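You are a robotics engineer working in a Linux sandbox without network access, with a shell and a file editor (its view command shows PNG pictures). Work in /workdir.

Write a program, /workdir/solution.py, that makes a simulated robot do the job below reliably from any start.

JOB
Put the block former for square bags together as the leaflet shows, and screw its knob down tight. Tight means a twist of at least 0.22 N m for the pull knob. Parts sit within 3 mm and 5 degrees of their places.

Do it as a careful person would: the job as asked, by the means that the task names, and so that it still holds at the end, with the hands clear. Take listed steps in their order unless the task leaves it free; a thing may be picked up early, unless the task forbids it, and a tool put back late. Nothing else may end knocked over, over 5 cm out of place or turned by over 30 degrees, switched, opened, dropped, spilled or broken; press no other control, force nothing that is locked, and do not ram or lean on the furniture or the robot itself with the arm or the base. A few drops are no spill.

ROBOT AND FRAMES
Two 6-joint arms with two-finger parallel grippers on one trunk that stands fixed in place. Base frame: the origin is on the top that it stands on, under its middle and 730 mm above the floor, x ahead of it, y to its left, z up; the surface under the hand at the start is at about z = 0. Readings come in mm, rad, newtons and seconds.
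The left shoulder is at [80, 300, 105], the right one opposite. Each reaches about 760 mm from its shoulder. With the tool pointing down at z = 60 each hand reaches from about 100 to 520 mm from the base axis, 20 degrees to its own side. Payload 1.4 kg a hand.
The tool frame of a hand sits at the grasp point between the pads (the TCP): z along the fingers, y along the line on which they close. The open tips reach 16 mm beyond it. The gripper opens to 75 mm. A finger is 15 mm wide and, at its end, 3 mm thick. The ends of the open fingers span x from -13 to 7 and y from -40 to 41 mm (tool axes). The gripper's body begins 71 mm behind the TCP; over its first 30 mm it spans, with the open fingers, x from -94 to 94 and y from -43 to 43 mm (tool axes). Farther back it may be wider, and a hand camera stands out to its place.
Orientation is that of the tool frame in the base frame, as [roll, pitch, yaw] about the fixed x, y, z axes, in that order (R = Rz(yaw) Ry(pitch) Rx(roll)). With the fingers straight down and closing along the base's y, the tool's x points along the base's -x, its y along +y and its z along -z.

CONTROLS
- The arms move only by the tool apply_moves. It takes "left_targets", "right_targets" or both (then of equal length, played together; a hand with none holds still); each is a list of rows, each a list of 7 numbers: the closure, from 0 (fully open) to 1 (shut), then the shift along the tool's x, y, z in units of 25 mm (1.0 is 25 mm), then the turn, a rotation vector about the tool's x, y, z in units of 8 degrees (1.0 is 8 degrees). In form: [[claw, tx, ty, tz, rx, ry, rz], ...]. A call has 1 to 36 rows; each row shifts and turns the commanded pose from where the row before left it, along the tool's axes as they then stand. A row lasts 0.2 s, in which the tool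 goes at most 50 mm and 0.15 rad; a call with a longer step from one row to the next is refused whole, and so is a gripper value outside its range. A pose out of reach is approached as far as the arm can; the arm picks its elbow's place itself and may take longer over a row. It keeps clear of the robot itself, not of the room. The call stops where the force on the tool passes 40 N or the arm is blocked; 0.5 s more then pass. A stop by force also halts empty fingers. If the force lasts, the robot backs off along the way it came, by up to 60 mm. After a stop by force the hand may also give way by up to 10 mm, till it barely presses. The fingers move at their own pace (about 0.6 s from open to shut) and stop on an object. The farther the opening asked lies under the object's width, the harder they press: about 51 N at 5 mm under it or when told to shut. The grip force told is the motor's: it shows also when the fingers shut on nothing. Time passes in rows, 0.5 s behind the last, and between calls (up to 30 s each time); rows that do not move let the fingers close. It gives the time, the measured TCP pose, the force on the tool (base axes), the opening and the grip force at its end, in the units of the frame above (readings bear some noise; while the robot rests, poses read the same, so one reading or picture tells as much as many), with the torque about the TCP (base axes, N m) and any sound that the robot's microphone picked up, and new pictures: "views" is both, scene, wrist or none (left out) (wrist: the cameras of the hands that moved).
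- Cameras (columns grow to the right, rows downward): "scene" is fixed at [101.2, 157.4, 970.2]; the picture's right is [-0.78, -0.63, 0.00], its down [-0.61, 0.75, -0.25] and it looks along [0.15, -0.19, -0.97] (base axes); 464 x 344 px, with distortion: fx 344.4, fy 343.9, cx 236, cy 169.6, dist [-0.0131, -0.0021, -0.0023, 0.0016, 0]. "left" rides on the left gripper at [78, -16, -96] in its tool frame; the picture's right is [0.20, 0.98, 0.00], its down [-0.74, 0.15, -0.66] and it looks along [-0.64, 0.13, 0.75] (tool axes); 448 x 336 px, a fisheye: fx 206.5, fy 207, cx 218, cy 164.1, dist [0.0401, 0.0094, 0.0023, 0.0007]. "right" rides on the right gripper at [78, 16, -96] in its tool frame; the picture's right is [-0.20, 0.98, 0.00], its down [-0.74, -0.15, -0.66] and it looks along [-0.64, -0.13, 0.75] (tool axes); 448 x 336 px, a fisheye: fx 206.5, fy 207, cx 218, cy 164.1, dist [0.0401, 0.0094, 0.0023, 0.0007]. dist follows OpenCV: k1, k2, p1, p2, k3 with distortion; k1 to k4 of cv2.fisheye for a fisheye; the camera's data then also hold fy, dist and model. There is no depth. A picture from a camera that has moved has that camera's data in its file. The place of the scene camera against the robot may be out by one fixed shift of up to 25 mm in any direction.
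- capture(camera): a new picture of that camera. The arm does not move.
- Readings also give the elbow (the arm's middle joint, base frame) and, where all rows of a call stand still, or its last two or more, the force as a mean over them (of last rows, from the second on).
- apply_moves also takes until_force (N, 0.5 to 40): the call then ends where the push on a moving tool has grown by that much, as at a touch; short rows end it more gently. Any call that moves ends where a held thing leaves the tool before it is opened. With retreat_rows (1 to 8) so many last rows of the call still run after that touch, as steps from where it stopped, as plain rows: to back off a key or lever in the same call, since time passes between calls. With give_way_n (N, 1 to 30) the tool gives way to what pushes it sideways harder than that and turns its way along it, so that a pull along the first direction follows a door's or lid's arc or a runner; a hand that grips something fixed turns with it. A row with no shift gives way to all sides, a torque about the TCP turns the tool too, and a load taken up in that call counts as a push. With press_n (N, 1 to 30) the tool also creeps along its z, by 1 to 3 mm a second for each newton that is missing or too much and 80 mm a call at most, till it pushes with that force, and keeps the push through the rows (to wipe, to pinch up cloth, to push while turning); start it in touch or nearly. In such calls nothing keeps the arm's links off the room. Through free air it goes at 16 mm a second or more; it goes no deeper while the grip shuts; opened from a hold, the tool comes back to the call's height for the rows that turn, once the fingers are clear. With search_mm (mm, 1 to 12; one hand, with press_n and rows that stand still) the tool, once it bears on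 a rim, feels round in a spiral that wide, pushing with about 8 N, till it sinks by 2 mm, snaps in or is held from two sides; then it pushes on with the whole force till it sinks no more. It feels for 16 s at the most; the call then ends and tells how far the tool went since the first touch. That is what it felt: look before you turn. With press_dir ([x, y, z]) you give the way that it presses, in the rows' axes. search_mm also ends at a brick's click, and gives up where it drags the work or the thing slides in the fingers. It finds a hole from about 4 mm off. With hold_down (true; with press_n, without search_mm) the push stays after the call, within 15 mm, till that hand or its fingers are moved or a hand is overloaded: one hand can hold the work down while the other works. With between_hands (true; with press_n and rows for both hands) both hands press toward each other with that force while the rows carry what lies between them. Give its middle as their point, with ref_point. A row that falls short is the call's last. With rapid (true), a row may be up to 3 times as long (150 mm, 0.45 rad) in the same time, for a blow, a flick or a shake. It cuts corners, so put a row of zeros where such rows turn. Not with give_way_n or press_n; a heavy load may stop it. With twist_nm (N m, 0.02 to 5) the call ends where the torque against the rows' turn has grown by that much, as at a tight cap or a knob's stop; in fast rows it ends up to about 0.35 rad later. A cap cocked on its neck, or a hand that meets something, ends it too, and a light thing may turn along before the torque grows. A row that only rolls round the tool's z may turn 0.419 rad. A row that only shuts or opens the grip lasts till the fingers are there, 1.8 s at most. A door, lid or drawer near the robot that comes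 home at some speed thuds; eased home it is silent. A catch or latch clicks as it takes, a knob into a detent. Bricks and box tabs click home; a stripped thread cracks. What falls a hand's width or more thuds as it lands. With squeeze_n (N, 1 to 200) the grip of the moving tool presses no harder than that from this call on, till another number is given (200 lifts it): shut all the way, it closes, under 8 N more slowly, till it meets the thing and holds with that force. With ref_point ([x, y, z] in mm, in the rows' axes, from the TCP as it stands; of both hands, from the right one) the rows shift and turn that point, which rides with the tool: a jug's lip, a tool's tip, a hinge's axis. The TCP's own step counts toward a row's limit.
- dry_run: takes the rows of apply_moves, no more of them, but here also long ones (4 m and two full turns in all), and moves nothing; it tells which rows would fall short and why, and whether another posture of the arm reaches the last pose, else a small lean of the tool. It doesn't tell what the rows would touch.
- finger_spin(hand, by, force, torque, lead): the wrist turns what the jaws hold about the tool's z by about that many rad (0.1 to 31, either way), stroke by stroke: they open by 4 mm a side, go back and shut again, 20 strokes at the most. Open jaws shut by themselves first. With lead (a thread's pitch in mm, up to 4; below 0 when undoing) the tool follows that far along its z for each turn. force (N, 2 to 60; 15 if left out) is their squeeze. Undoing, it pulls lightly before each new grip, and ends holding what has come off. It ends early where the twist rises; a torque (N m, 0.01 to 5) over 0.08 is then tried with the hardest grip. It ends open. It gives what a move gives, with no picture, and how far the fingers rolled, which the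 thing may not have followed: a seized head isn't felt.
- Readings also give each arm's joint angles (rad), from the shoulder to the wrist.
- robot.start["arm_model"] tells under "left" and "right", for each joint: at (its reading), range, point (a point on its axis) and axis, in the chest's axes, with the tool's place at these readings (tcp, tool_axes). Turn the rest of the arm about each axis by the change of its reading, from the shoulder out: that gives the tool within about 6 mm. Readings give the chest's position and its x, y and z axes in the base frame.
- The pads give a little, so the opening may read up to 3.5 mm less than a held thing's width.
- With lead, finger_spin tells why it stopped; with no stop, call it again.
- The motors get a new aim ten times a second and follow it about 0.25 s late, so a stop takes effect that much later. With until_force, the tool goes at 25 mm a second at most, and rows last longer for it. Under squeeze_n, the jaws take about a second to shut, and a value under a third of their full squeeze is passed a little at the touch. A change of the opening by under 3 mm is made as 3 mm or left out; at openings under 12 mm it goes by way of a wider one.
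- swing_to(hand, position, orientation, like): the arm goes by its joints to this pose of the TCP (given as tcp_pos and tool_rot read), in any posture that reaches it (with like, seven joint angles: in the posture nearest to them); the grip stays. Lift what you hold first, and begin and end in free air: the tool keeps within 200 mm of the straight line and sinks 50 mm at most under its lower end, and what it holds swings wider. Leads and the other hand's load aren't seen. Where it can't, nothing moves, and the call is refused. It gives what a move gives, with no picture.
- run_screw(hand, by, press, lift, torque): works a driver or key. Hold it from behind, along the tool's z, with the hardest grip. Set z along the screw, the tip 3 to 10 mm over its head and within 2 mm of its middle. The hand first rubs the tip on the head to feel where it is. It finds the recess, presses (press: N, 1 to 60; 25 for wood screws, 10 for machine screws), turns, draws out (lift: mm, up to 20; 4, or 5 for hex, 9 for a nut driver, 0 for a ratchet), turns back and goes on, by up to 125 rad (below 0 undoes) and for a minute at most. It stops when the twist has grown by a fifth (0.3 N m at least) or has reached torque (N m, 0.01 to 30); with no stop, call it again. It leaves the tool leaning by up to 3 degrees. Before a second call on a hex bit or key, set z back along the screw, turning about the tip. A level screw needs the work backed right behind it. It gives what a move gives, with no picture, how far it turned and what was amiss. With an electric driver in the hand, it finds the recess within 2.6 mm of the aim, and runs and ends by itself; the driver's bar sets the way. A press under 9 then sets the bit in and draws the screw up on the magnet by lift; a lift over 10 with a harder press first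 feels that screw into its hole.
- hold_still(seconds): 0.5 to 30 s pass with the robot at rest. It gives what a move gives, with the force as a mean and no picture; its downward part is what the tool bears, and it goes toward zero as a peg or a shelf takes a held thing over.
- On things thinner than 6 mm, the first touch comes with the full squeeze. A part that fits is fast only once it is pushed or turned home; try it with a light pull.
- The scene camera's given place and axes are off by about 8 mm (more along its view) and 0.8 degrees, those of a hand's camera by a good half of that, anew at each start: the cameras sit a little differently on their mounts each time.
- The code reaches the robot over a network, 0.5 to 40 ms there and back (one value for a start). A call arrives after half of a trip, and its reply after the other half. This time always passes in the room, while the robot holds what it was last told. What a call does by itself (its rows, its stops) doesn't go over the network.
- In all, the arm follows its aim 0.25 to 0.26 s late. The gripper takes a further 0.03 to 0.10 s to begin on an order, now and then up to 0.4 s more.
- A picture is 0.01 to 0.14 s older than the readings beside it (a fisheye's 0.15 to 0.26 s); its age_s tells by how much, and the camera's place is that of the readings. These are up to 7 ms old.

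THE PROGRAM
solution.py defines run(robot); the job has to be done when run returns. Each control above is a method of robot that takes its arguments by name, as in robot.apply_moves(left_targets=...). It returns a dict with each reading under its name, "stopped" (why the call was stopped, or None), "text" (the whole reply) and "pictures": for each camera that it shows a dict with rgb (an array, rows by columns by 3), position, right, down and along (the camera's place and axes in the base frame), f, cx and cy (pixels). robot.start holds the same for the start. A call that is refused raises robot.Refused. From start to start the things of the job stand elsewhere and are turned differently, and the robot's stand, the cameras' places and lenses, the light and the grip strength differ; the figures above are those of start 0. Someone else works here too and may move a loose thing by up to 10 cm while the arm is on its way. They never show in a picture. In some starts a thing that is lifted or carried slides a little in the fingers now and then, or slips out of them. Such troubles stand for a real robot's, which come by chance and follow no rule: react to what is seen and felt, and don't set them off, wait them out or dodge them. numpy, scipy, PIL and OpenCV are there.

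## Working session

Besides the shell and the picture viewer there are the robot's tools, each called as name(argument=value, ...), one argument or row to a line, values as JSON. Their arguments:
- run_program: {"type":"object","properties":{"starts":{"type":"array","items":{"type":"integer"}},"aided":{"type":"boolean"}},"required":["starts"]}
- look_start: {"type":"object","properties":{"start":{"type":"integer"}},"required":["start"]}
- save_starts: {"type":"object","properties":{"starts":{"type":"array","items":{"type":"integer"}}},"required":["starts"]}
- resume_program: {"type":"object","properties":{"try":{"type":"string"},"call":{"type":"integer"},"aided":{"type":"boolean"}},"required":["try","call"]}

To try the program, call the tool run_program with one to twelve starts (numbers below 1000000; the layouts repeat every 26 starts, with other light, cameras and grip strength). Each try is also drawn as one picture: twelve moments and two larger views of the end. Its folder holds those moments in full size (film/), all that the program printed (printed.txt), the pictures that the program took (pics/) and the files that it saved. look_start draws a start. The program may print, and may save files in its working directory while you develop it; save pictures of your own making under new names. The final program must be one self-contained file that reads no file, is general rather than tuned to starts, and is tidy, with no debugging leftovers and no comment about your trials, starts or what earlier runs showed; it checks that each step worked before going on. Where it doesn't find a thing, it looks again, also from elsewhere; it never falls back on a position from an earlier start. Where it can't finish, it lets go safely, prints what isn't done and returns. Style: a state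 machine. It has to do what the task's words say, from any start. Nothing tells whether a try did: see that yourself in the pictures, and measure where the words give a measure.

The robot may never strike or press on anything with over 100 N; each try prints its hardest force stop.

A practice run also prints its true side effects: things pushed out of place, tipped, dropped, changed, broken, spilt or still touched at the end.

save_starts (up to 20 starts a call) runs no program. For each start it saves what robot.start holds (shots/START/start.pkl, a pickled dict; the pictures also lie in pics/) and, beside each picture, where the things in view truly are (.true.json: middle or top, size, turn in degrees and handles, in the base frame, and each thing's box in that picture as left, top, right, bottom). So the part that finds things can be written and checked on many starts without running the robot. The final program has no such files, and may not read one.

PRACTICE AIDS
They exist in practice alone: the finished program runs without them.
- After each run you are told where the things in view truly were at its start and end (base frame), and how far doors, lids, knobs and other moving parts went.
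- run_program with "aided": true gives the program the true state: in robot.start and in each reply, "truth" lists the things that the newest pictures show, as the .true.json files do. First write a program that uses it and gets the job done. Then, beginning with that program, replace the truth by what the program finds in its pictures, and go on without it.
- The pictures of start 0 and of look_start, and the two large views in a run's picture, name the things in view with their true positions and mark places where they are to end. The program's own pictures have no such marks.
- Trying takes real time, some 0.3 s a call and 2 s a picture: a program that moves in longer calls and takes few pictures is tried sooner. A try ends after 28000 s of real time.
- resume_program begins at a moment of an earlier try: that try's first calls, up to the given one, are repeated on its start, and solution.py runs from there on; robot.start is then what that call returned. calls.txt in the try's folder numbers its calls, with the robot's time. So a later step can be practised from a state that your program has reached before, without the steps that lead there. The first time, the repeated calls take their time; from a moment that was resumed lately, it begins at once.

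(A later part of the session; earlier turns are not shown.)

```bash
cd /workdir; cat tmp/build.py; awk 'length>120{print FILENAME":"FNR": "length}' src/*.py | wc -l; cat src/a_geometry.py src/e_belief.py; sed -n 1,215p src/b_shapes.py
```

```text
import glob
HEAD = '''"""Puts the block former for square bags together and screws its pull knob down tight.

The hand cameras find the parts by colour and fix their poses by fitting their edges. One Kalman
filter holds these poses together with the arms' own errors. A state machine (class Job) then fits
the parts in the leaflet's order: sole, core, fillers, gussets, cover and knob.
"""
'''
text = HEAD + '\n\n\n'.join(open(f).read().strip('\n') for f in sorted(glob.glob('/workdir/src/*.py'))) + '\n'
open('/workdir/solution.py', 'w').write(text)
compile(text, 'solution.py', 'exec')
print(len(text.split('\n')), 'lines, longest', max(map(len, text.split('\n'))))
34
import collections
import functools
import itertools

import cv2
import numpy as np
from scipy.sparse.csgraph import dijkstra
from scipy.spatial import ConvexHull
from scipy.spatial.distance import cdist
from scipy.spatial.transform import Rotation

# ----------------------------------------------------------------------------
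# Rigid poses, as 4 x 4 matrices in mm
# ----------------------------------------------------------------------------
DEG = np.pi / 180
UP = np.array([0.0, 0.0, 1.0])


def rotation(vector):
    angle = np.sqrt(vector[0] ** 2 + vector[1] ** 2 + vector[2] ** 2)
    if angle < 1e-12:
        return np.eye(3)
    x, y, z = np.asarray(vector) / angle
    cross = np.array([[0, -z, y], [z, 0, -x], [-y, x, 0]])
    return np.eye(3) + np.sin(angle) * cross + (1 - np.cos(angle)) * cross @ cross


def rotation_vector(matrix):
    axis = 0.5 * np.array([matrix[2, 1] - matrix[1, 2], matrix[0, 2] - matrix[2, 0],
                           matrix[1, 0] - matrix[0, 1]])
    sine, cosine = np.sqrt(axis @ axis), 0.5 * (np.trace(matrix) - 1)
    if cosine < -0.99:
        return Rotation.from_matrix(matrix).as_rotvec()
    return axis if sine < 1e-9 else axis * np.arctan2(sine, cosine) / sine


def pose(position=(0, 0, 0), matrix=None):
    result = np.eye(4)
    result[:3, 3] = position
    if matrix is not None:
        result[:3, :3] = matrix
    return result


def shift(x=0.0, y=0.0, z=0.0):
    return pose((x, y, z))


def turn(x=0.0, y=0.0, z=0.0):
    return pose(matrix=rotation((x, y, z)))


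def upright(x, y, yaw, z=0.0):
    return pose((x, y, z), rotation((0, 0, yaw)))


def inverse(frame):
    return pose(-frame[:3, :3].T @ frame[:3, 3], frame[:3, :3].T)


def carry(frame, points):
    """Points taken into a frame, or one point into each of several frames."""
    return np.asarray(points) @ frame[..., :3, :3].swapaxes(-1, -2) + frame[..., :3, 3]


def nudge(step):
    """The pose of a small step: three shifts, then a rotation vector."""
    return pose(step[:3], rotation(step[3:]))


def step_between(first, second):
    """The step, in the axes of the first pose, that leads to the second."""
    relative = inverse(first) @ second
    return np.r_[relative[:3, 3], rotation_vector(relative[:3, :3])]


def yaw_of(frame):
    return np.arctan2(frame[1, 0], frame[0, 0])


def wrap(angle, period=2 * np.pi):
    return (angle + period / 2) % period - period / 2


def length(vector):
    return float(np.linalg.norm(vector))


def spun(frame, centre, angle, axis=UP):
    """The pose after a turn about an axis through a point."""
    return pose(centre) @ pose(matrix=rotation(angle * axis)) @ pose(-centre) @ frame
# ----------------------------------------------------------------------------
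# One Kalman filter over the arms' calibration errors and the parts' poses
# ----------------------------------------------------------------------------
class Belief:
    """Holds the covariance; each owner keeps its own values and takes corrections."""

    def __init__(self):
        self.spread = np.zeros((0, 0))
        self.owners = []

    def enrol(self, owner, sigma):
        owner.slot = np.arange(len(self.spread), len(self.spread) + len(sigma))
        self.spread = np.pad(self.spread, (0, len(sigma)))
        self.owners.append(owner)
        self.fade(owner.slot, 0, sigma)

    def fade(self, slot, keep, sigma):
        """Keep only a share of what is known of some values, and add this much doubt."""
        self.spread[slot] *= keep
        self.spread[:, slot] *= keep
        self.spread[slot, slot] += np.square(sigma)

    def tie(self, slot, other, slopes, sigma):
        """From now on some values follow others, within this much play."""
        self.spread[slot] = slopes @ self.spread[other]
        self.spread[:, slot] = self.spread[:, other] @ slopes.T
        self.spread[np.ix_(slot, slot)] += sigma @ sigma.T

    def foresee(self, slopes):
        return slopes @ self.spread @ slopes.T

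    def update(self, slopes, information, pull):
        """Take in a measured pose, given by its information matrix and its pull on the foreseen one."""
        gain = self.spread @ slopes.T @ np.linalg.inv(np.eye(6) + information @ self.foresee(slopes))
        step = gain @ pull
        self.spread -= gain @ information @ slopes @ self.spread
        self.spread = (self.spread + self.spread.T) / 2
        for owner in self.owners:
            owner.correct(step[owner.slot])
# ----------------------------------------------------------------------------
# Shapes: convex pieces to hide things behind, and edges to match in pictures
# ----------------------------------------------------------------------------
def box(low, high):
    """The six planes (outward normal, offset) that bound a box."""
    return np.c_[np.vstack([np.eye(3), -np.eye(3)]), np.r_[-np.asarray(high), low]]


class Shape:
    def __init__(self, pieces, edges=(), spacing=3.0, outline_only=False, boxy=True, contrast=9.0):
        self.outline_only, self.contrast = outline_only, contrast
        self.corners = [np.asarray(piece, float) for piece in pieces]
        self.planes = [np.unique(ConvexHull(c).equations.round(5), axis=0) for c in self.corners]
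        every = np.vstack(self.corners)
        self.low, self.high = every.min(0), every.max(0)
        self.boxes = [box(piece.min(0), piece.max(0)) for piece in ([every] if boxy else self.corners)]
        hull = every[ConvexHull(every).vertices]
        self.skeleton = np.unique(((hull[:, None] + hull[None]) / 2).reshape(-1, 3), axis=0) if len(hull) < 30 else hull
        self.centre = (self.low + self.high) / 2
        self.radius = length(self.high - self.low) / 2
        self.edges = np.asarray(edges, float).reshape(-1, 2, 3)
        points, along, owner = [], [], []
        for index, (start, end) in enumerate(self.edges):
            size = length(end - start)
            count = max(1, round(size / spacing))
            for fraction in (np.arange(count) + 0.5) / count:
                points.append(start + fraction * (end - start))
                along.append((end - start) / size)
                owner.append(index)
        self.points, self.along, self.owner = np.array(points), np.array(along), np.array(owner)

    def distance(self, points):
        """Roughly how far points lie outside the shape."""
        return np.min([(points @ planes[:, :3].T + planes[:, 3]).max(1) for planes in self.planes], 0)

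    def entry(self, eye, rays, grow=0.0):
        """Where each ray from the eye enters the shape, in ray lengths (inf: never)."""
        nearest = np.full(len(rays), np.inf)
        for planes in self.planes:
            gap = planes[:, :3] @ eye + planes[:, 3] - grow
            rate = (planes[:, :3] / -(gap[:, None] + 1e-9)) @ rays.T
            facing = gap > 0
            enter = rate[facing].min(0, initial=1e9)
            hit = (enter > 0) & (enter > rate[~facing].max(0, initial=0))
            nearest[hit] = np.minimum(nearest[hit], 1 / enter[hit])
        return nearest


def at_height(outline, z):
    return [(x, y, z) for x, y in outline]


def prism(outline, bottom, top):
    return at_height(outline, bottom) + at_height(outline, top)


def loop(points, closed=True):
    return list(zip(points, points[1:] + points[:1] if closed else points[1:]))


def risers(outline, bottom, top):
    return list(zip(at_height(outline, bottom), at_height(outline, top)))


def rectangle(x0, x1, y0, y1):
    return [(x0, y0), (x1, y0), (x1, y1), (x0, y1)]


def square(half):
    return rectangle(-half, half, -half, half)


def circle(radius, sides=16):
    return [(radius * np.cos(a), radius * np.sin(a)) for a in np.arange(sides) * 2 * np.pi / sides]


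def mirrored(outline):
    return [(x, -y) for x, y in outline]


def prism_edges(outline, bottom, top):
    return loop(at_height(outline, bottom)) + loop(at_height(outline, top)) + risers(outline, bottom, top)


def pierced_slab(half_x, half_y, half_hole, bottom, top):
    """The pieces of a slab with a square hole through its middle."""
    return [prism(outline, bottom, top) for outline in (
        rectangle(-half_x, -half_hole, -half_y, half_y), rectangle(half_hole, half_x, -half_y, half_y),
        rectangle(-half_x, half_x, -half_y, -half_hole), rectangle(-half_x, half_x, half_hole, half_y))]


def turned(profile, sides):
    """Pieces and edges of a many-sided body, from (radius, height) pairs."""
    rings = [at_height(circle(radius, sides), z) for radius, z in profile]
    edges = [edge for ring in rings for edge in loop(ring)]
    return [sum(rings, [])], edges + [edge for low, high in zip(rings, rings[1:]) for edge in zip(low, high)]


# ----------------------------------------------------------------------------
# The parts of the block former: z up from the foot, x along the row of blocks
# ----------------------------------------------------------------------------
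BLOCK_HEIGHT, HALF_WIDTH, HALF_LENGTH = 100.0, 25.0, 69.6
PLATE_HEIGHT, COVER_HEIGHT, STUD_TOP = 6.0, 12.0, 125.0


def tongue(face, side):
    """The piece and the edges of a dovetail tongue with tapered ends."""
    def outline(neck, wide, depth):
        return [(face, -neck), (face + side * depth, -wide), (face + side * depth, wide), (face, neck)]
    full, end = outline(7.0, 10.6, 8.0), outline(5.1, 8.6, 6.1)
    rings = [at_height(end, 0), at_height(full, 6), at_height(full, BLOCK_HEIGHT - 6), at_height(end, BLOCK_HEIGHT)]
    edges = [edge for ring in rings for edge in loop(ring, False)]
    return sum(rings, []), edges + [edge for low, high in zip(rings, rings[1:]) for edge in zip(low, high)]


def cheeks(face):
    """Half the outline of a grooved face, from its corner inward, and the pieces beside the groove."""
    half = [(face, HALF_WIDTH), (face, 7.8), (face + 8.5, 11.3)]
    cheek = half + [(face + 8.5, HALF_WIDTH)]
    return half, [prism(outline, 0, BLOCK_HEIGHT) for outline in (cheek, mirrored(cheek))]


def core_shape():
    (front, front_edges), (back, back_edges) = tongue(19, 1), tongue(-19, -1)
    edges = front_edges + back_edges + risers(rectangle(-19, 19, -HALF_WIDTH, HALF_WIDTH), 0, BLOCK_HEIGHT)
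    side = [(19, 5.1), (19, HALF_WIDTH), (-19, HALF_WIDTH), (-19, 5.1)]
    for z in (0, BLOCK_HEIGHT):
        edges += loop(at_height(side, z), False) + loop(at_height(mirrored(side), z), False)
        edges += loop(at_height(square(6.6), z))
    return Shape(pierced_slab(19, HALF_WIDTH, 6.6, 0, BLOCK_HEIGHT) + [front, back], edges)


def filler_shape():
    (nose, edges), (groove, pieces) = tongue(8, 1), cheeks(-16)
    half = [(8, 5.1), (8, HALF_WIDTH)] + groove
    for z in (0, BLOCK_HEIGHT):
        edges += loop(at_height(half + mirrored(half)[::-1], z), False)
    edges += risers(half[1:] + mirrored(half[1:]), 0, BLOCK_HEIGHT)
    return Shape(pieces + [nose, prism(rectangle(-7.5, 8, -HALF_WIDTH, HALF_WIDTH), 0, BLOCK_HEIGHT)], edges)


def gusset_shape():
    groove, pieces = cheeks(-13)
    half = [(13, 19), (13, HALF_WIDTH)] + groove
    wing = [(-4.5, 0), (4, 0), (13, 19), (13, HALF_WIDTH), (-4.5, HALF_WIDTH)]
    pieces += [prism(outline, 0, BLOCK_HEIGHT) for outline in (wing, mirrored(wing))]
    return Shape(pieces, prism_edges([(4, 0)] + half + mirrored(half)[::-1], 0, BLOCK_HEIGHT))


def cover_shape():
    edges = prism_edges(rectangle(-HALF_LENGTH, HALF_LENGTH, -HALF_WIDTH, HALF_WIDTH), 0, COVER_HEIGHT)
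    edges += loop(at_height(square(6.7), 0)) + loop(at_height(square(6.7), COVER_HEIGHT))
    return Shape(pierced_slab(HALF_LENGTH, HALF_WIDTH, 6.7, 0, COVER_HEIGHT), edges)


def sole_shape():
    plate = rectangle(-HALF_LENGTH, HALF_LENGTH, -HALF_WIDTH, HALF_WIDTH)
    tip = at_height(square(3.8), 115.7)
    pieces = [prism(plate, 0, PLATE_HEIGHT), prism(square(6), PLATE_HEIGHT, 112.7) + tip,
              prism(circle(4, 8), 115.7, STUD_TOP)]
    edges = prism_edges(plate, 0, PLATE_HEIGHT) + prism_edges(square(6), PLATE_HEIGHT, 112.7)
    return Shape(pieces, edges, boxy=False, contrast=5.5)


def knob_shape():
    neck, neck_edges = turned([(11, 0), (11, 13)], 16)
    head, head_edges = turned([(11, 13), (19, 18), (19, 30.5), (15.3, 35)], 12)
    return Shape(neck + head, neck_edges + head_edges, outline_only=True)


# ----------------------------------------------------------------------------
# The hand, in the tool frame
# ----------------------------------------------------------------------------
FULL_OPENING, FINGER_TIP = 75.0, 16.4
FINGER_FRONT = [(5.8, 2.8, 15.7), (6.2, 5.1, 1.5), (7.1, 7.1, -13.5), (8.3, 14.2, -33.5), (9, 24, -56), (9, 24, -65)]
FINGER_BACK = [(-5.8, 0.7, 16.4), (-19.1, 0.7, 1.2), (-29, 0.7, -13.5), (-41, 0.7, -33.5), (-60, 0.7, -56),
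               (-88, 0.7, -65)]


@functools.lru_cache(maxsize=None)
def hand_shape(opening):
    """The fingers and their carriage; the edges are the outline of the fingers' ends."""
    pieces, edges = [prism(rectangle(-94, 10, -52, 52), -92, -65)], []
    for side in (1, -1):
        front, back = [[(x, side * (y + opening / 2), z) for x, y, z in line] for line in (FINGER_FRONT, FINGER_BACK)]
        inner = [(x - 1.2, b[1], z + 0.7) for (x, _, z), b in zip(front, back)]
        pieces += [front[a:b] + back[a:b] + inner[a:b] for a, b in ((0, 2), (1, 3), (2, 4), (3, 6))]
        edges += loop(front[3::-1] + inner[:1] + back[:3], False)
    return Shape(pieces, edges, spacing=2.0)


SHAPES = {'sole': sole_shape(), 'core': core_shape(), 'filler': filler_shape(), 'gusset': gusset_shape(),
          'cover': cover_shape(), 'knob': knob_shape()}
FORMER = Shape([prism(rectangle(-HALF_LENGTH, HALF_LENGTH, -HALF_WIDTH, HALF_WIDTH), 0, STUD_TOP)])
SYMMETRY = {'sole': np.pi, 'core': np.pi, 'filler': 2 * np.pi, 'gusset': 2 * np.pi, 'cover': np.pi, 'knob': np.pi / 6}


# The directions in a part that point down when it stands, or lies fallen, on the table
UNDERSIDES = {'sole': [-UP, (0, 0.985, 0.174)], 'core': [-UP, (0, 1, 0), (1, 0, 0), (0.874, 0.486, 0)],
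              'filler': [-UP, (0, 1, 0), (1, 0, 0), (-1, 0, 0)], 'gusset': [-UP, (0, 1, 0), (1, 0, 0), (-1, 0, 0)],
              'cover': [-UP], 'knob': [-UP, UP, (0.966, 0.259, 0), (0.884, 0.237, -0.403)]}


@functools.lru_cache(maxsize=None)
def alike(kind):
    """The turns of a part that leave it as it is; the blocks and the cover are the same either way up."""
    turns = [turn(z=yaw) for yaw in np.arange(0, 6.28, SYMMETRY[kind])]
    flips = [spun(each, SHAPES[kind].centre, np.pi, np.eye(3)[0]) for each in turns if kind not in ('sole', 'knob')]
    return np.array(turns + flips)


def laid(kind, frame, underside):
    """A pose, tipped about the part's middle and lowered until that side rests on the table."""
    shape, down = SHAPES[kind], frame[:3, :3] @ underside
    axis = np.cross(down, -UP) + (1e-9, 0, 0)
```

```bash
cd /workdir; awk 'length>120{print FILENAME":"FNR": "$0}' src/*.py
```

```text
src/b_shapes.py:244:     return np.array([turn(z=yaw * DEG) @ frame for frame in frames for yaw in range(0, 360, 3 if kind == 'sole' else 15)])
src/b_shapes.py:271:     'second gusset': Seat('gusset', upright(-57, 0, np.pi, PLATE_HEIGHT), 'second filler', BLOCK_HEIGHT, (0.6, 0.6, 0.2, 1.5)),
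src/c_kinematics.py:95:         torques = [sum((np.cross(centre - point, -9.81e-3 * mass * UP) * axis).sum(-1) for mass, centre in lumps[first:])
src/d_vision.py:228:         self.surprise = step_between(guess, self.frame) @ np.linalg.solve(spread + floor, step_between(guess, self.frame))
src/f_arm.py:114:         links = [wrist, wrist + 58 * swung[..., 0]] + [hinge + share * (elbow - hinge) for share in (0, .25, .5, .75, 1)]
src/f_arm.py:161:         path = [] if run_up is None else [goal - run_up + self.lead_for(-way)] * 2 + [goal - run_up + self.lead_for(way)]
src/g_scene.py:10: TABLE_CELLS = np.stack(np.meshgrid(np.arange(-100, 900, 10.0), np.arange(-800, 800, 10.0), 0.0, indexing='ij'), -1)[:, :, 0]
src/g_scene.py:103:         return [(area, tuple(centre.round())) for area, centre in zip(stats[1:, cv2.CC_STAT_AREA], centres[1:]) if area > 30]
src/g_scene.py:121:         scores = sum(cv2.matchTemplate(np.pad(gain * shown, reach).astype(np.float32), mask.astype(np.float32), cv2.TM_CCORR)
src/g_scene.py:286:         missed = [part for part in parts if part.holder in (None, sight.arm) and not self.follow(sight, part, camera_slopes)]
src/g_scene.py:299:         return any(part.sight is sight for part in self.seated.values() if part.kind != 'knob' and not self.is_buried(part))
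src/g_scene.py:317:             match = sight.locate(part.kind, [guess], self.belief.foresee(slopes), others, slide=not self.is_buried(part))
src/g_scene.py:362:                 effort = np.linalg.norm(shifts + carry(turned_, sole[:3, 3]) - sole[:3, 3], axis=1) + abs(yaw_of(turned_)) / DEG
src/g_scene.py:454:         spread = np.diag(np.r_[0, 0, seen[2, 2], np.full(2, np.trace(seen[3:5, 3:5]) / 2), 0] + doubt_on_table(25, 10) ** 2)
src/g_scene.py:461:             match = max(match, sight.locate(kind, [reversed_], spread, others, slide=False), key=lambda match: match.merit)
src/g_scene.py:517:             scores = np.concatenate([self.leaflet_scores(batch, gap) for batch in np.array_split(poses, len(poses) // 700)])
src/g_scene.py:523:         table = TABLE_CELLS[cv2.morphologyEx(np.uint8(self.table_seen(self.sights)), cv2.MORPH_OPEN, np.ones((3, 3))) > 0]
src/g_scene.py:524:         walls = [self.leaflet @ turn(z=angle * DEG) @ shift(y=depth) for angle in range(-14, 15, 2) for depth in range(60, 200, 8)]
src/g_scene.py:536:         groups = [[edge + gap * inward for edge, inward, _ in pairs], [edge + gap * out for edge, _, out in pairs], face,
src/g_scene.py:550:             facing = (toward * (about(2, poses[:, 2]) @ np.cross(across, slope))).sum(1) / np.linalg.norm(toward, axis=1)
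src/h_room.py:71:             nodes += [arm.eased(pose(up * UP + back * inward) @ tool) for up in (40, 90, 150, 200) for back in (0, up / 2)]
src/i_planner.py:47:     holds += [Hold((-30 * side, -17, 3), 90 - side * (90 + lean), 0, -side * cant, PLATE_HEIGHT, 10 + abs(cant - 90) / 5)
src/i_planner.py:60:         holds = [Hold((0, 0, 25), 15, lean, 0, 37.0, abs(lean - 18) / 12, 10 < lean < 35) for lean in (-20, 0, 14, 22, 30, 38)]
src/i_planner.py:133:             found = grasp_costs(room, seat.kind, sites @ seat.place, [grasps[index] for index in usable], seat.slide + 12)
src/i_planner.py:199:         choices = [(side, index) for side in (0, 1) for index in np.argsort(costs[side])[:8] if np.isfinite(costs[side, index])]
src/i_planner.py:224:         raising = np.array([grasp_costs(room, part.kind, standing, grasps).min((0, 1), initial=np.inf) for room in rooms])
src/i_planner.py:251:         return Move(part, self.arms[side], grasps_for(part.kind)[index], name, None) if np.isfinite(costs.min()) else None
src/i_planner.py:254:         seats = [self.seat_costs(name, self.site, self.rooms(empty=True))[0] for name in self.scene.free_seats(part.kind)]
src/i_planner.py:271:             outcome = min(self.pick_costs(moved, rooms).min(), 60 - min(gaps[-1], 100) / 4 + remoteness / 8) + distance / 30
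src/i_planner.py:274:                 free = np.min([each.clearance(at, 0.0)[:, 0] for each, at in zip((whole_room, whole_room, room), joints)], 0)
src/j_job.py:202:         print(f'the {self.arm.side} hand takes the {self.part.kind} to ' + ('its seat' if self.move.seat else 'a free spot'))
src/j_job.py:326:             return min(arm.chain.slack(joints), 0.15) + min(room.clearance(joints[None], arm.opening, self.part)[0, 0], 15) / 100
src/j_job.py:398:         height = max(SEATS['knob'].slide - 0.5 - THREAD_PITCH * self.wound / (2 * np.pi), 0) if height is None else height
src/j_job.py:410:         return [angles[run] for run in np.split(np.arange(len(able)), np.flatnonzero(np.diff(able)) + 1) if able[run[0]]]
```

```bash
cd /workdir; sed -n 232,273p src/b_shapes.py; cat src/d_vision.py
```

```text
        repeats = np.sum(alike(kind)[:, :3, :3] @ underside @ underside > 0.99)
        result.append(np.array([turn(z=yaw * DEG) @ frame for yaw in np.arange(0, 360 / repeats, spacing)]))
    return result


@functools.lru_cache(maxsize=None)
def propped_poses(kind):
    """Poses round the origin in which a part may be propped on something; blocks and cover at any slant."""
    undersides = UNDERSIDES[kind] if kind in ('sole', 'knob') else [
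        (x, y, -np.cos(slant)) for slant in np.arange(0, 91, 15) * DEG
        for x, y in circle(np.sin(slant), max(1, round(24 * np.sin(slant))))]
    frames = [laid(kind, pose(-SHAPES[kind].centre), underside) for underside in undersides]
    return np.array([turn(z=yaw * DEG) @ frame for frame in frames for yaw in range(0, 360, 3 if kind == 'sole' else 15)])


def is_standing(kind, frame):
    return (frame @ alike(kind))[:, 2, 2].max() > 0.95


def most_like(kind, frame, model):
    """Of the poses that a part's symmetry makes equal, the one turned most like the model."""
    return max(frame @ alike(kind), key=lambda option: (option[:3, :3] * model[:3, :3]).sum())


# The leaflet is a tent whose printed face looks toward its -y
LEAFLET_FRONT, LEAFLET_RIDGE, LEAFLET_HALF = np.array([0, -96.0, 0]), np.array([0, 38.0, 265]), 210.0
LEAFLET_YELLOW = [(-149, 89), (-49, 73), (51, 111), (150, 69)]
LEAFLET = Shape([[np.add(point, (x, 0, 0)) for x in (-LEAFLET_HALF, LEAFLET_HALF)
                  for point in (LEAFLET_FRONT, LEAFLET_RIDGE, -LEAFLET_FRONT)]])

# Where each part belongs on the sole, in the leaflet's order: the seat that it fits onto, how far
# it slides from first touch to its seat, and its play there (mm along, across and up; degrees)
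Seat = collections.namedtuple('Seat', 'kind place anchor slide play')
SEATS = {
    'sole': Seat('sole', np.eye(4), None, 0.0, None),
    'core': Seat('core', shift(z=PLATE_HEIGHT), 'sole', STUD_TOP - PLATE_HEIGHT, (0.5, 0.5, 0.2, 2.5)),
    'first filler': Seat('filler', upright(35.5, 0, 0, PLATE_HEIGHT), 'core', BLOCK_HEIGHT, (0.6, 0.6, 0.2, 1.5)),
    'second filler': Seat('filler', upright(-35.5, 0, np.pi, PLATE_HEIGHT), 'core', BLOCK_HEIGHT, (0.6, 0.6, 0.2, 1.5)),
    'first gusset': Seat('gusset', upright(57, 0, 0, PLATE_HEIGHT), 'first filler', BLOCK_HEIGHT, (0.6, 0.6, 0.2, 1.5)),
    'second gusset': Seat('gusset', upright(-57, 0, np.pi, PLATE_HEIGHT), 'second filler', BLOCK_HEIGHT, (0.6, 0.6, 0.2, 1.5)),
    'cover': Seat('cover', shift(z=PLATE_HEIGHT + BLOCK_HEIGHT), 'core', 19.0, (0.7, 0.7, 0.2, 2.5)),
    'knob': Seat('knob', shift(z=PLATE_HEIGHT + BLOCK_HEIGHT + COVER_HEIGHT), 'cover', 7.0, (0.7, 0.7, 3.0, 10.0))}
# ----------------------------------------------------------------------------
# Pictures, and fitting a shape's edges to them
# ----------------------------------------------------------------------------
# Mean and spread of redness, blueness and brightness, once the camera's cast is taken out
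COLOURS = {'table': ((-0.13, 0.10, 4.72), (0.035, 0.028, 0.3)), 'sole': ((0.0, -0.01, 4.9), (0.025, 0.04, 0.3)),
           'core': ((0.20, -0.32, 4.4), (0.04, 0.06, 0.4)), 'filler': ((0.31, -0.21, 3.8), (0.07, 0.07, 0.42)),
           'gusset': ((-0.48, -0.27, 4.0), (0.12, 0.1, 0.45)), 'cover': ((0.22, -1.05, 4.6), (0.05, 0.22, 0.4)),
           'knob': ((-0.03, 0.03, 3.6), (0.06, 0.05, 0.42))}


def hues_of(rgb):
    red, green, blue = np.log(cv2.GaussianBlur(rgb.astype(np.float32), (0, 0), 0.6) + 6).transpose(2, 0, 1)
    return np.stack([red - green, blue - green, (red + green + blue) / 3], -1)


def colour_cast(rgb):
    """How a camera's colours are off, judged by the blue table top, which has to be in the picture."""
    hues = hues_of(rgb).reshape(-1, 3)
    hues = hues[(hues[:, 2] > np.median(hues[:, 2]) - 0.3) & (hues[:, 1] > -0.08)]
    blueness = hues[:, 1] - hues[:, 0]
    table = hues[np.abs(blueness - np.percentile(blueness, 88) + 0.02) < 0.07]
    return np.median(table, axis=0) - COLOURS['table'][0]


def colour_shares(rgb, cast):
    """For each known colour, how likely each pixel is to show it; glare cuts off the red and green of warm colours."""
    hues, glaring = hues_of(rgb) - np.float32(cast), (rgb[..., 0] > 243) & (rgb[..., 2] < 185)
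    hues[glaring, 0] = np.maximum(hues[glaring, 0], COLOURS['core'][0][0])
    hues[glaring & (rgb[..., 1] > 240), 1] -= 0.4
    odds = {name: (1 + (((hues - np.float32(mean)) / np.float32(spread)) ** 2).sum(-1) / 5) ** -4 / np.prod(spread)
            for name, (mean, spread) in COLOURS.items()}
    total = sum(odds.values()) + 0.5
    return {name: (value / total).astype(np.float32) for name, value in odds.items()}


class Picture:
    def __init__(self, data, cast):
        rgb = data['rgb'].astype(np.float32)
        self.height, self.width = rgb.shape[:2]
        self.focal = np.array([data['f'], data.get('fy', data['f'])])
        self.middle = np.array([data['cx'], data['cy']])
        self.lens = np.array(data.get('dist', [0.0] * 5))
        self.fisheye = data.get('model') == 'fisheye'
        u, _, v = np.linalg.svd(np.array([data['right'], data['down'], data['along']]).T)
        self.told_pose = pose(data['position'], u @ v)
        unlit = (cv2.blur(rgb.max(2), (3, 3)) < 9).astype(np.uint8)
        rows, columns = np.indices(unlit.shape)
        unlit[np.hypot(columns - self.middle[0], rows - self.middle[1]) < 0.45 * self.width] = 0
        unlit *= self.fisheye
        self.usable = self.open_view = cv2.erode(1 - unlit, np.ones((7, 7), np.uint8), borderValue=0) > 0
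        self.pixel_rays = self.rays(np.stack([columns, rows], -1))
        self.shares = colour_shares(rgb, cast)
        self.shares['paper'] = self.shares['sole']
        grey = rgb.mean(2, keepdims=True)
        self.tones = np.concatenate([grey, 1.5 * (rgb - grey)], 2) * np.float32(np.exp(-cast[2]))

    def camera(self):
        return self.told_pose

    def project(self, points):
        """Pixels of points given in the camera's frame."""
        k = self.lens
        if self.fisheye:
            aside = np.maximum(np.hypot(points[..., 0], points[..., 1]), 1e-9)
            angle = np.minimum(np.arctan2(aside, points[..., 2]), 1.7)
            a2 = angle * angle
            bent = angle * (1 + a2 * (k[0] + a2 * (k[1] + a2 * (k[2] + a2 * k[3]))))
            return points[..., :2] * (bent / aside)[..., None] * self.focal + self.middle
        flat = points[..., :2] / np.maximum(points[..., 2:], 1e-3)
        r2 = np.minimum((flat * flat).sum(-1, keepdims=True), 1.5)
        return flat * (1 + r2 * (k[0] + r2 * k[1])) * self.focal + self.middle

    def rays(self, pixels):
        """Unit rays through pixels, in the camera's frame."""
        flat = (np.asarray(pixels, float) - self.middle) / self.focal
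        bent = np.maximum(np.linalg.norm(flat, axis=-1), 1e-9)
        k, size = self.lens, bent
        for _ in range(8):
            a2 = size * size
            size = bent / (1 + a2 * (k[0] + a2 * (k[1] + self.fisheye * a2 * (k[2] + a2 * k[3]))))
        angle = size if self.fisheye else np.arctan(size)
        return np.concatenate([flat * (np.sin(angle) / bent)[..., None], np.cos(angle)[..., None]], -1)

    def inside(self, pixels):
        column, row = np.round(pixels[..., 0]).astype(int), np.round(pixels[..., 1]).astype(int)
        within = (column >= 0) & (column < self.width) & (row >= 0) & (row < self.height)
        return within & self.usable[np.clip(row, 0, self.height - 1), np.clip(column, 0, self.width - 1)]

    def look_up(self, image, pixels):
        """The values of an image at pixels; NaN outside the open view."""
        columns = np.clip(np.round(pixels[..., 0]), 0, self.width - 1).astype(int)
        rows = np.clip(np.round(pixels[..., 1]), 0, self.height - 1).astype(int)
        return np.where(self.open_view[rows, columns], image[rows, columns], np.nan)

    def window(self, shape, frame, pad):
        """The rows and columns in which a shape may show."""
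        pixels = self.project(carry(frame, shape.skeleton))
        low = np.clip(pixels.min(0) - pad - 2, 0, (self.width, self.height)).astype(int)
        high = np.clip(pixels.max(0) + pad + 3, 0, (self.width, self.height)).astype(int)
        return slice(low[1], high[1]), slice(low[0], high[0])

    def silhouette(self, shape, frame, pad):
        """A window round a shape, and the shape's distance at each of its pixels."""
        window = self.window(shape, frame, pad)
        return window, self.depth_map([(shape, frame)], window)[window]

    def depth_map(self, bodies, window=(slice(0, 10 ** 4),) * 2):
        depth = np.full((self.height, self.width), np.inf)
        for shape, frame in bodies:
            part = tuple(slice(max(a.start, b.start), min(a.stop, b.stop))
                         for a, b in zip(window, self.window(shape, frame, 0)))
            rays = self.pixel_rays[part]
            if rays.size:
                found = shape.entry(-frame[:3, :3].T @ frame[:3, 3], rays.reshape(-1, 3) @ frame[:3, :3])
                depth[part] = np.minimum(depth[part], found.reshape(rays.shape[:2]))
        return depth


def sample(image, pixels):
    grid = pixels.astype(np.float32).reshape(len(pixels), -1, 2)
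    values = cv2.remap(image, grid[..., 0], grid[..., 1], cv2.INTER_LINEAR, borderMode=cv2.BORDER_REPLICATE)
    return values.reshape(pixels.shape[:-1] + image.shape[2:])


def hit_distance(rays, bodies, grow=0.0):
    """How far rays from the camera go before they meet one of the (shape, pose) bodies."""
    nearest = np.full(len(rays), np.inf)
    for shape, frame in bodies:
        centre = carry(frame, shape.centre)
        size = np.linalg.norm(rays, axis=1)
        close = np.linalg.norm(np.cross(rays, centre), axis=1) < (shape.radius + grow + 1) * size
        if close.any():
            eye = -frame[:3, :3].T @ frame[:3, 3]
            nearest[close] = np.minimum(nearest[close], shape.entry(eye, rays[close] @ frame[:3, :3], grow))
    return nearest


class EdgeView:
    """The edge points of a shape that a camera sees, with their pixels, normals and weights."""

    def __init__(self, picture, shape, frame, others):
        points, along = carry(frame, shape.points), shape.along @ frame[:3, :3].T
        pixels = picture.project(points)
        tangent = (picture.project(points + 0.5 * along) - pixels) / 0.5
        scale = np.linalg.norm(tangent, axis=1)
        seen = picture.inside(pixels) & (scale > 0.12)
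        seen[seen] = hit_distance(points[seen], [(shape, frame)], -0.12) > 1
        aside = np.cross(points[seen], along[seen])
        aside *= 0.2 / np.linalg.norm(aside, axis=1, keepdims=True)
        outline = seen.copy()
        outline[seen] = np.isinf(np.maximum(*[hit_distance(points[seen] + side * aside, [(shape, frame)])
                                              for side in (1, -1)]))
        if shape.outline_only:
            seen &= outline
        seen[seen] = hit_distance(points[seen], others, -0.1) > 1
        seen[seen] = hit_distance(points[seen], others, 1.5) > 1 - 4 / np.linalg.norm(points[seen], axis=1)
        self.local, self.pixels, self.outline = shape.points[seen], pixels[seen], outline[seen]
        self.tangent = tangent[seen] / scale[seen, None]
        self.normal = np.stack([-self.tangent[:, 1], self.tangent[:, 0]], 1)
        offset = self.pixels[None] - self.pixels[:, None]
        across = np.abs((offset * self.normal[:, None]).sum(2))
        beside = np.abs((offset * self.tangent[:, None]).sum(2)) < 0.5 + 1.5 * scale[seen][None]
        parallel, owner = np.abs(self.tangent @ self.tangent.T), shape.owner[seen]
        rival = beside & (owner[None] != owner[:, None]) & (parallel > 0.85) & ((across > 0.35) | (parallel < 0.997))
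        room = np.where(rival, across, 99).min(1, initial=99)
        self.room = np.where(self.outline, np.maximum(room, 6), room)
        self.weight = np.where(room > 2.5, 1, np.where(self.outline, 0.4, 0.04)) * np.minimum(scale[seen], 1.3)


def find_steps(image, view, reach):
    """Offset along its normal, and strength, of the colour step nearest each edge point."""
    offsets = np.arange(-reach - 1.5, reach + 1.6, 0.5)
    lines = view.pixels[:, None] + offsets[None, :, None] * view.normal[:, None]
    profile = sum(sample(image, lines + side * view.tangent[:, None]) for side in (-1.0, 0.0, 1.0)) / 3
    profile = profile.reshape(len(lines), len(offsets), -1)
    slope = np.linalg.norm(profile[:, 4:] + profile[:, 3:-1] - profile[:, 1:-3] - profile[:, :-4], axis=2) / 2
    where = offsets[3:-3]
    left, mid, right = slope[:, :-2], slope[:, 1:-1], slope[:, 2:]
    width = np.clip(0.5 * view.room, 1.0, 0.7 * reach)[:, None]
    merit = np.where((mid >= left) & (mid > right), mid * np.exp(-0.5 * (where / width) ** 2), 0)
    best = merit.argmax(1)
    pick = np.arange(len(best)), best
    bend = np.minimum(left[pick] - 2 * mid[pick] + right[pick], -1e-6)
    found = where[best] + 0.5 * np.clip(0.5 * (left[pick] - right[pick]) / bend, -1, 1)
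    return found, np.where(merit[pick] > 0, mid[pick], 0)


def edge_slopes(picture, frame, local, normal):
    """How each edge pixel moves along its normal with a step of the shape, in the shape's axes."""
    points = carry(frame, local)
    pixels = picture.project(points)
    push = np.stack([((picture.project(points + 0.05 * axis) - pixels) * normal).sum(1) / 0.05
                     for axis in frame[:3, :3].T], 1)
    return np.hstack([push, np.cross(local, push)]), pixels


class Match:
    """The pose of a shape that best fits the edges in a picture, near a guess of known spread."""

    def __init__(self, picture, shape, guess, spread, start, others, reaches):
        self.frame, self.support, self.surprise = start, 0.0, 0.0
        self.range = length(carry(start, shape.centre))
        prior = np.linalg.inv(spread)
        for reach in reaches:
            self.view = view = EdgeView(picture, shape, self.frame, others)
            if view.weight.sum() < 3:
                return
            offset, strength = find_steps(picture.tones, view, reach)
            found = view.pixels + offset[:, None] * view.normal
            self.clarity = strength ** 2 / (strength ** 2 + shape.contrast ** 2)
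            for sweep in range(3):
                slopes, pixels = edge_slopes(picture, self.frame, view.local, view.normal)
                self.miss = miss = ((found - pixels) * view.normal).sum(1)
                width = max(0.4, reach / (2.5 + 1.5 * sweep))
                weight = view.weight * self.clarity / (1 + (miss / width) ** 2) / max(0.5, reach / 4) ** 2
                information, pull = slopes.T @ (slopes * weight[:, None]), slopes.T @ (weight * miss)
                home = step_between(self.frame, guess)
                self.frame = self.frame @ nudge(np.linalg.solve(information + prior, pull + prior @ home))
        counts = view.weight * np.where(view.outline, 1, 0.5)
        expected = np.where(view.outline, 1, 0.25 + 0.75 * self.clarity)
        self.support = counts @ (self.clarity / (1 + (miss / 0.8) ** 4)) / (counts @ expected)
        sight_line = self.frame[:3, :3].T @ carry(self.frame, shape.centre)
        floor = np.diag(np.r_[np.full(3, 0.0012 * self.range), np.full(3, (0.1 + 0.001 * self.range) * DEG)] ** 2)
        floor[:3, :3] += np.outer(sight_line, sight_line) * 0.004 ** 2
        soften = np.linalg.inv(np.eye(6) + information @ floor)
        self.information, self.rest = soften @ information, soften @ -prior @ step_between(self.frame, guess)
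        self.pull = self.pull_toward(guess)
        self.surprise = step_between(guess, self.frame) @ np.linalg.solve(spread + floor, step_between(guess, self.frame))

    def pull_toward(self, frame):
        return self.rest + self.information @ step_between(frame, self.frame)
```

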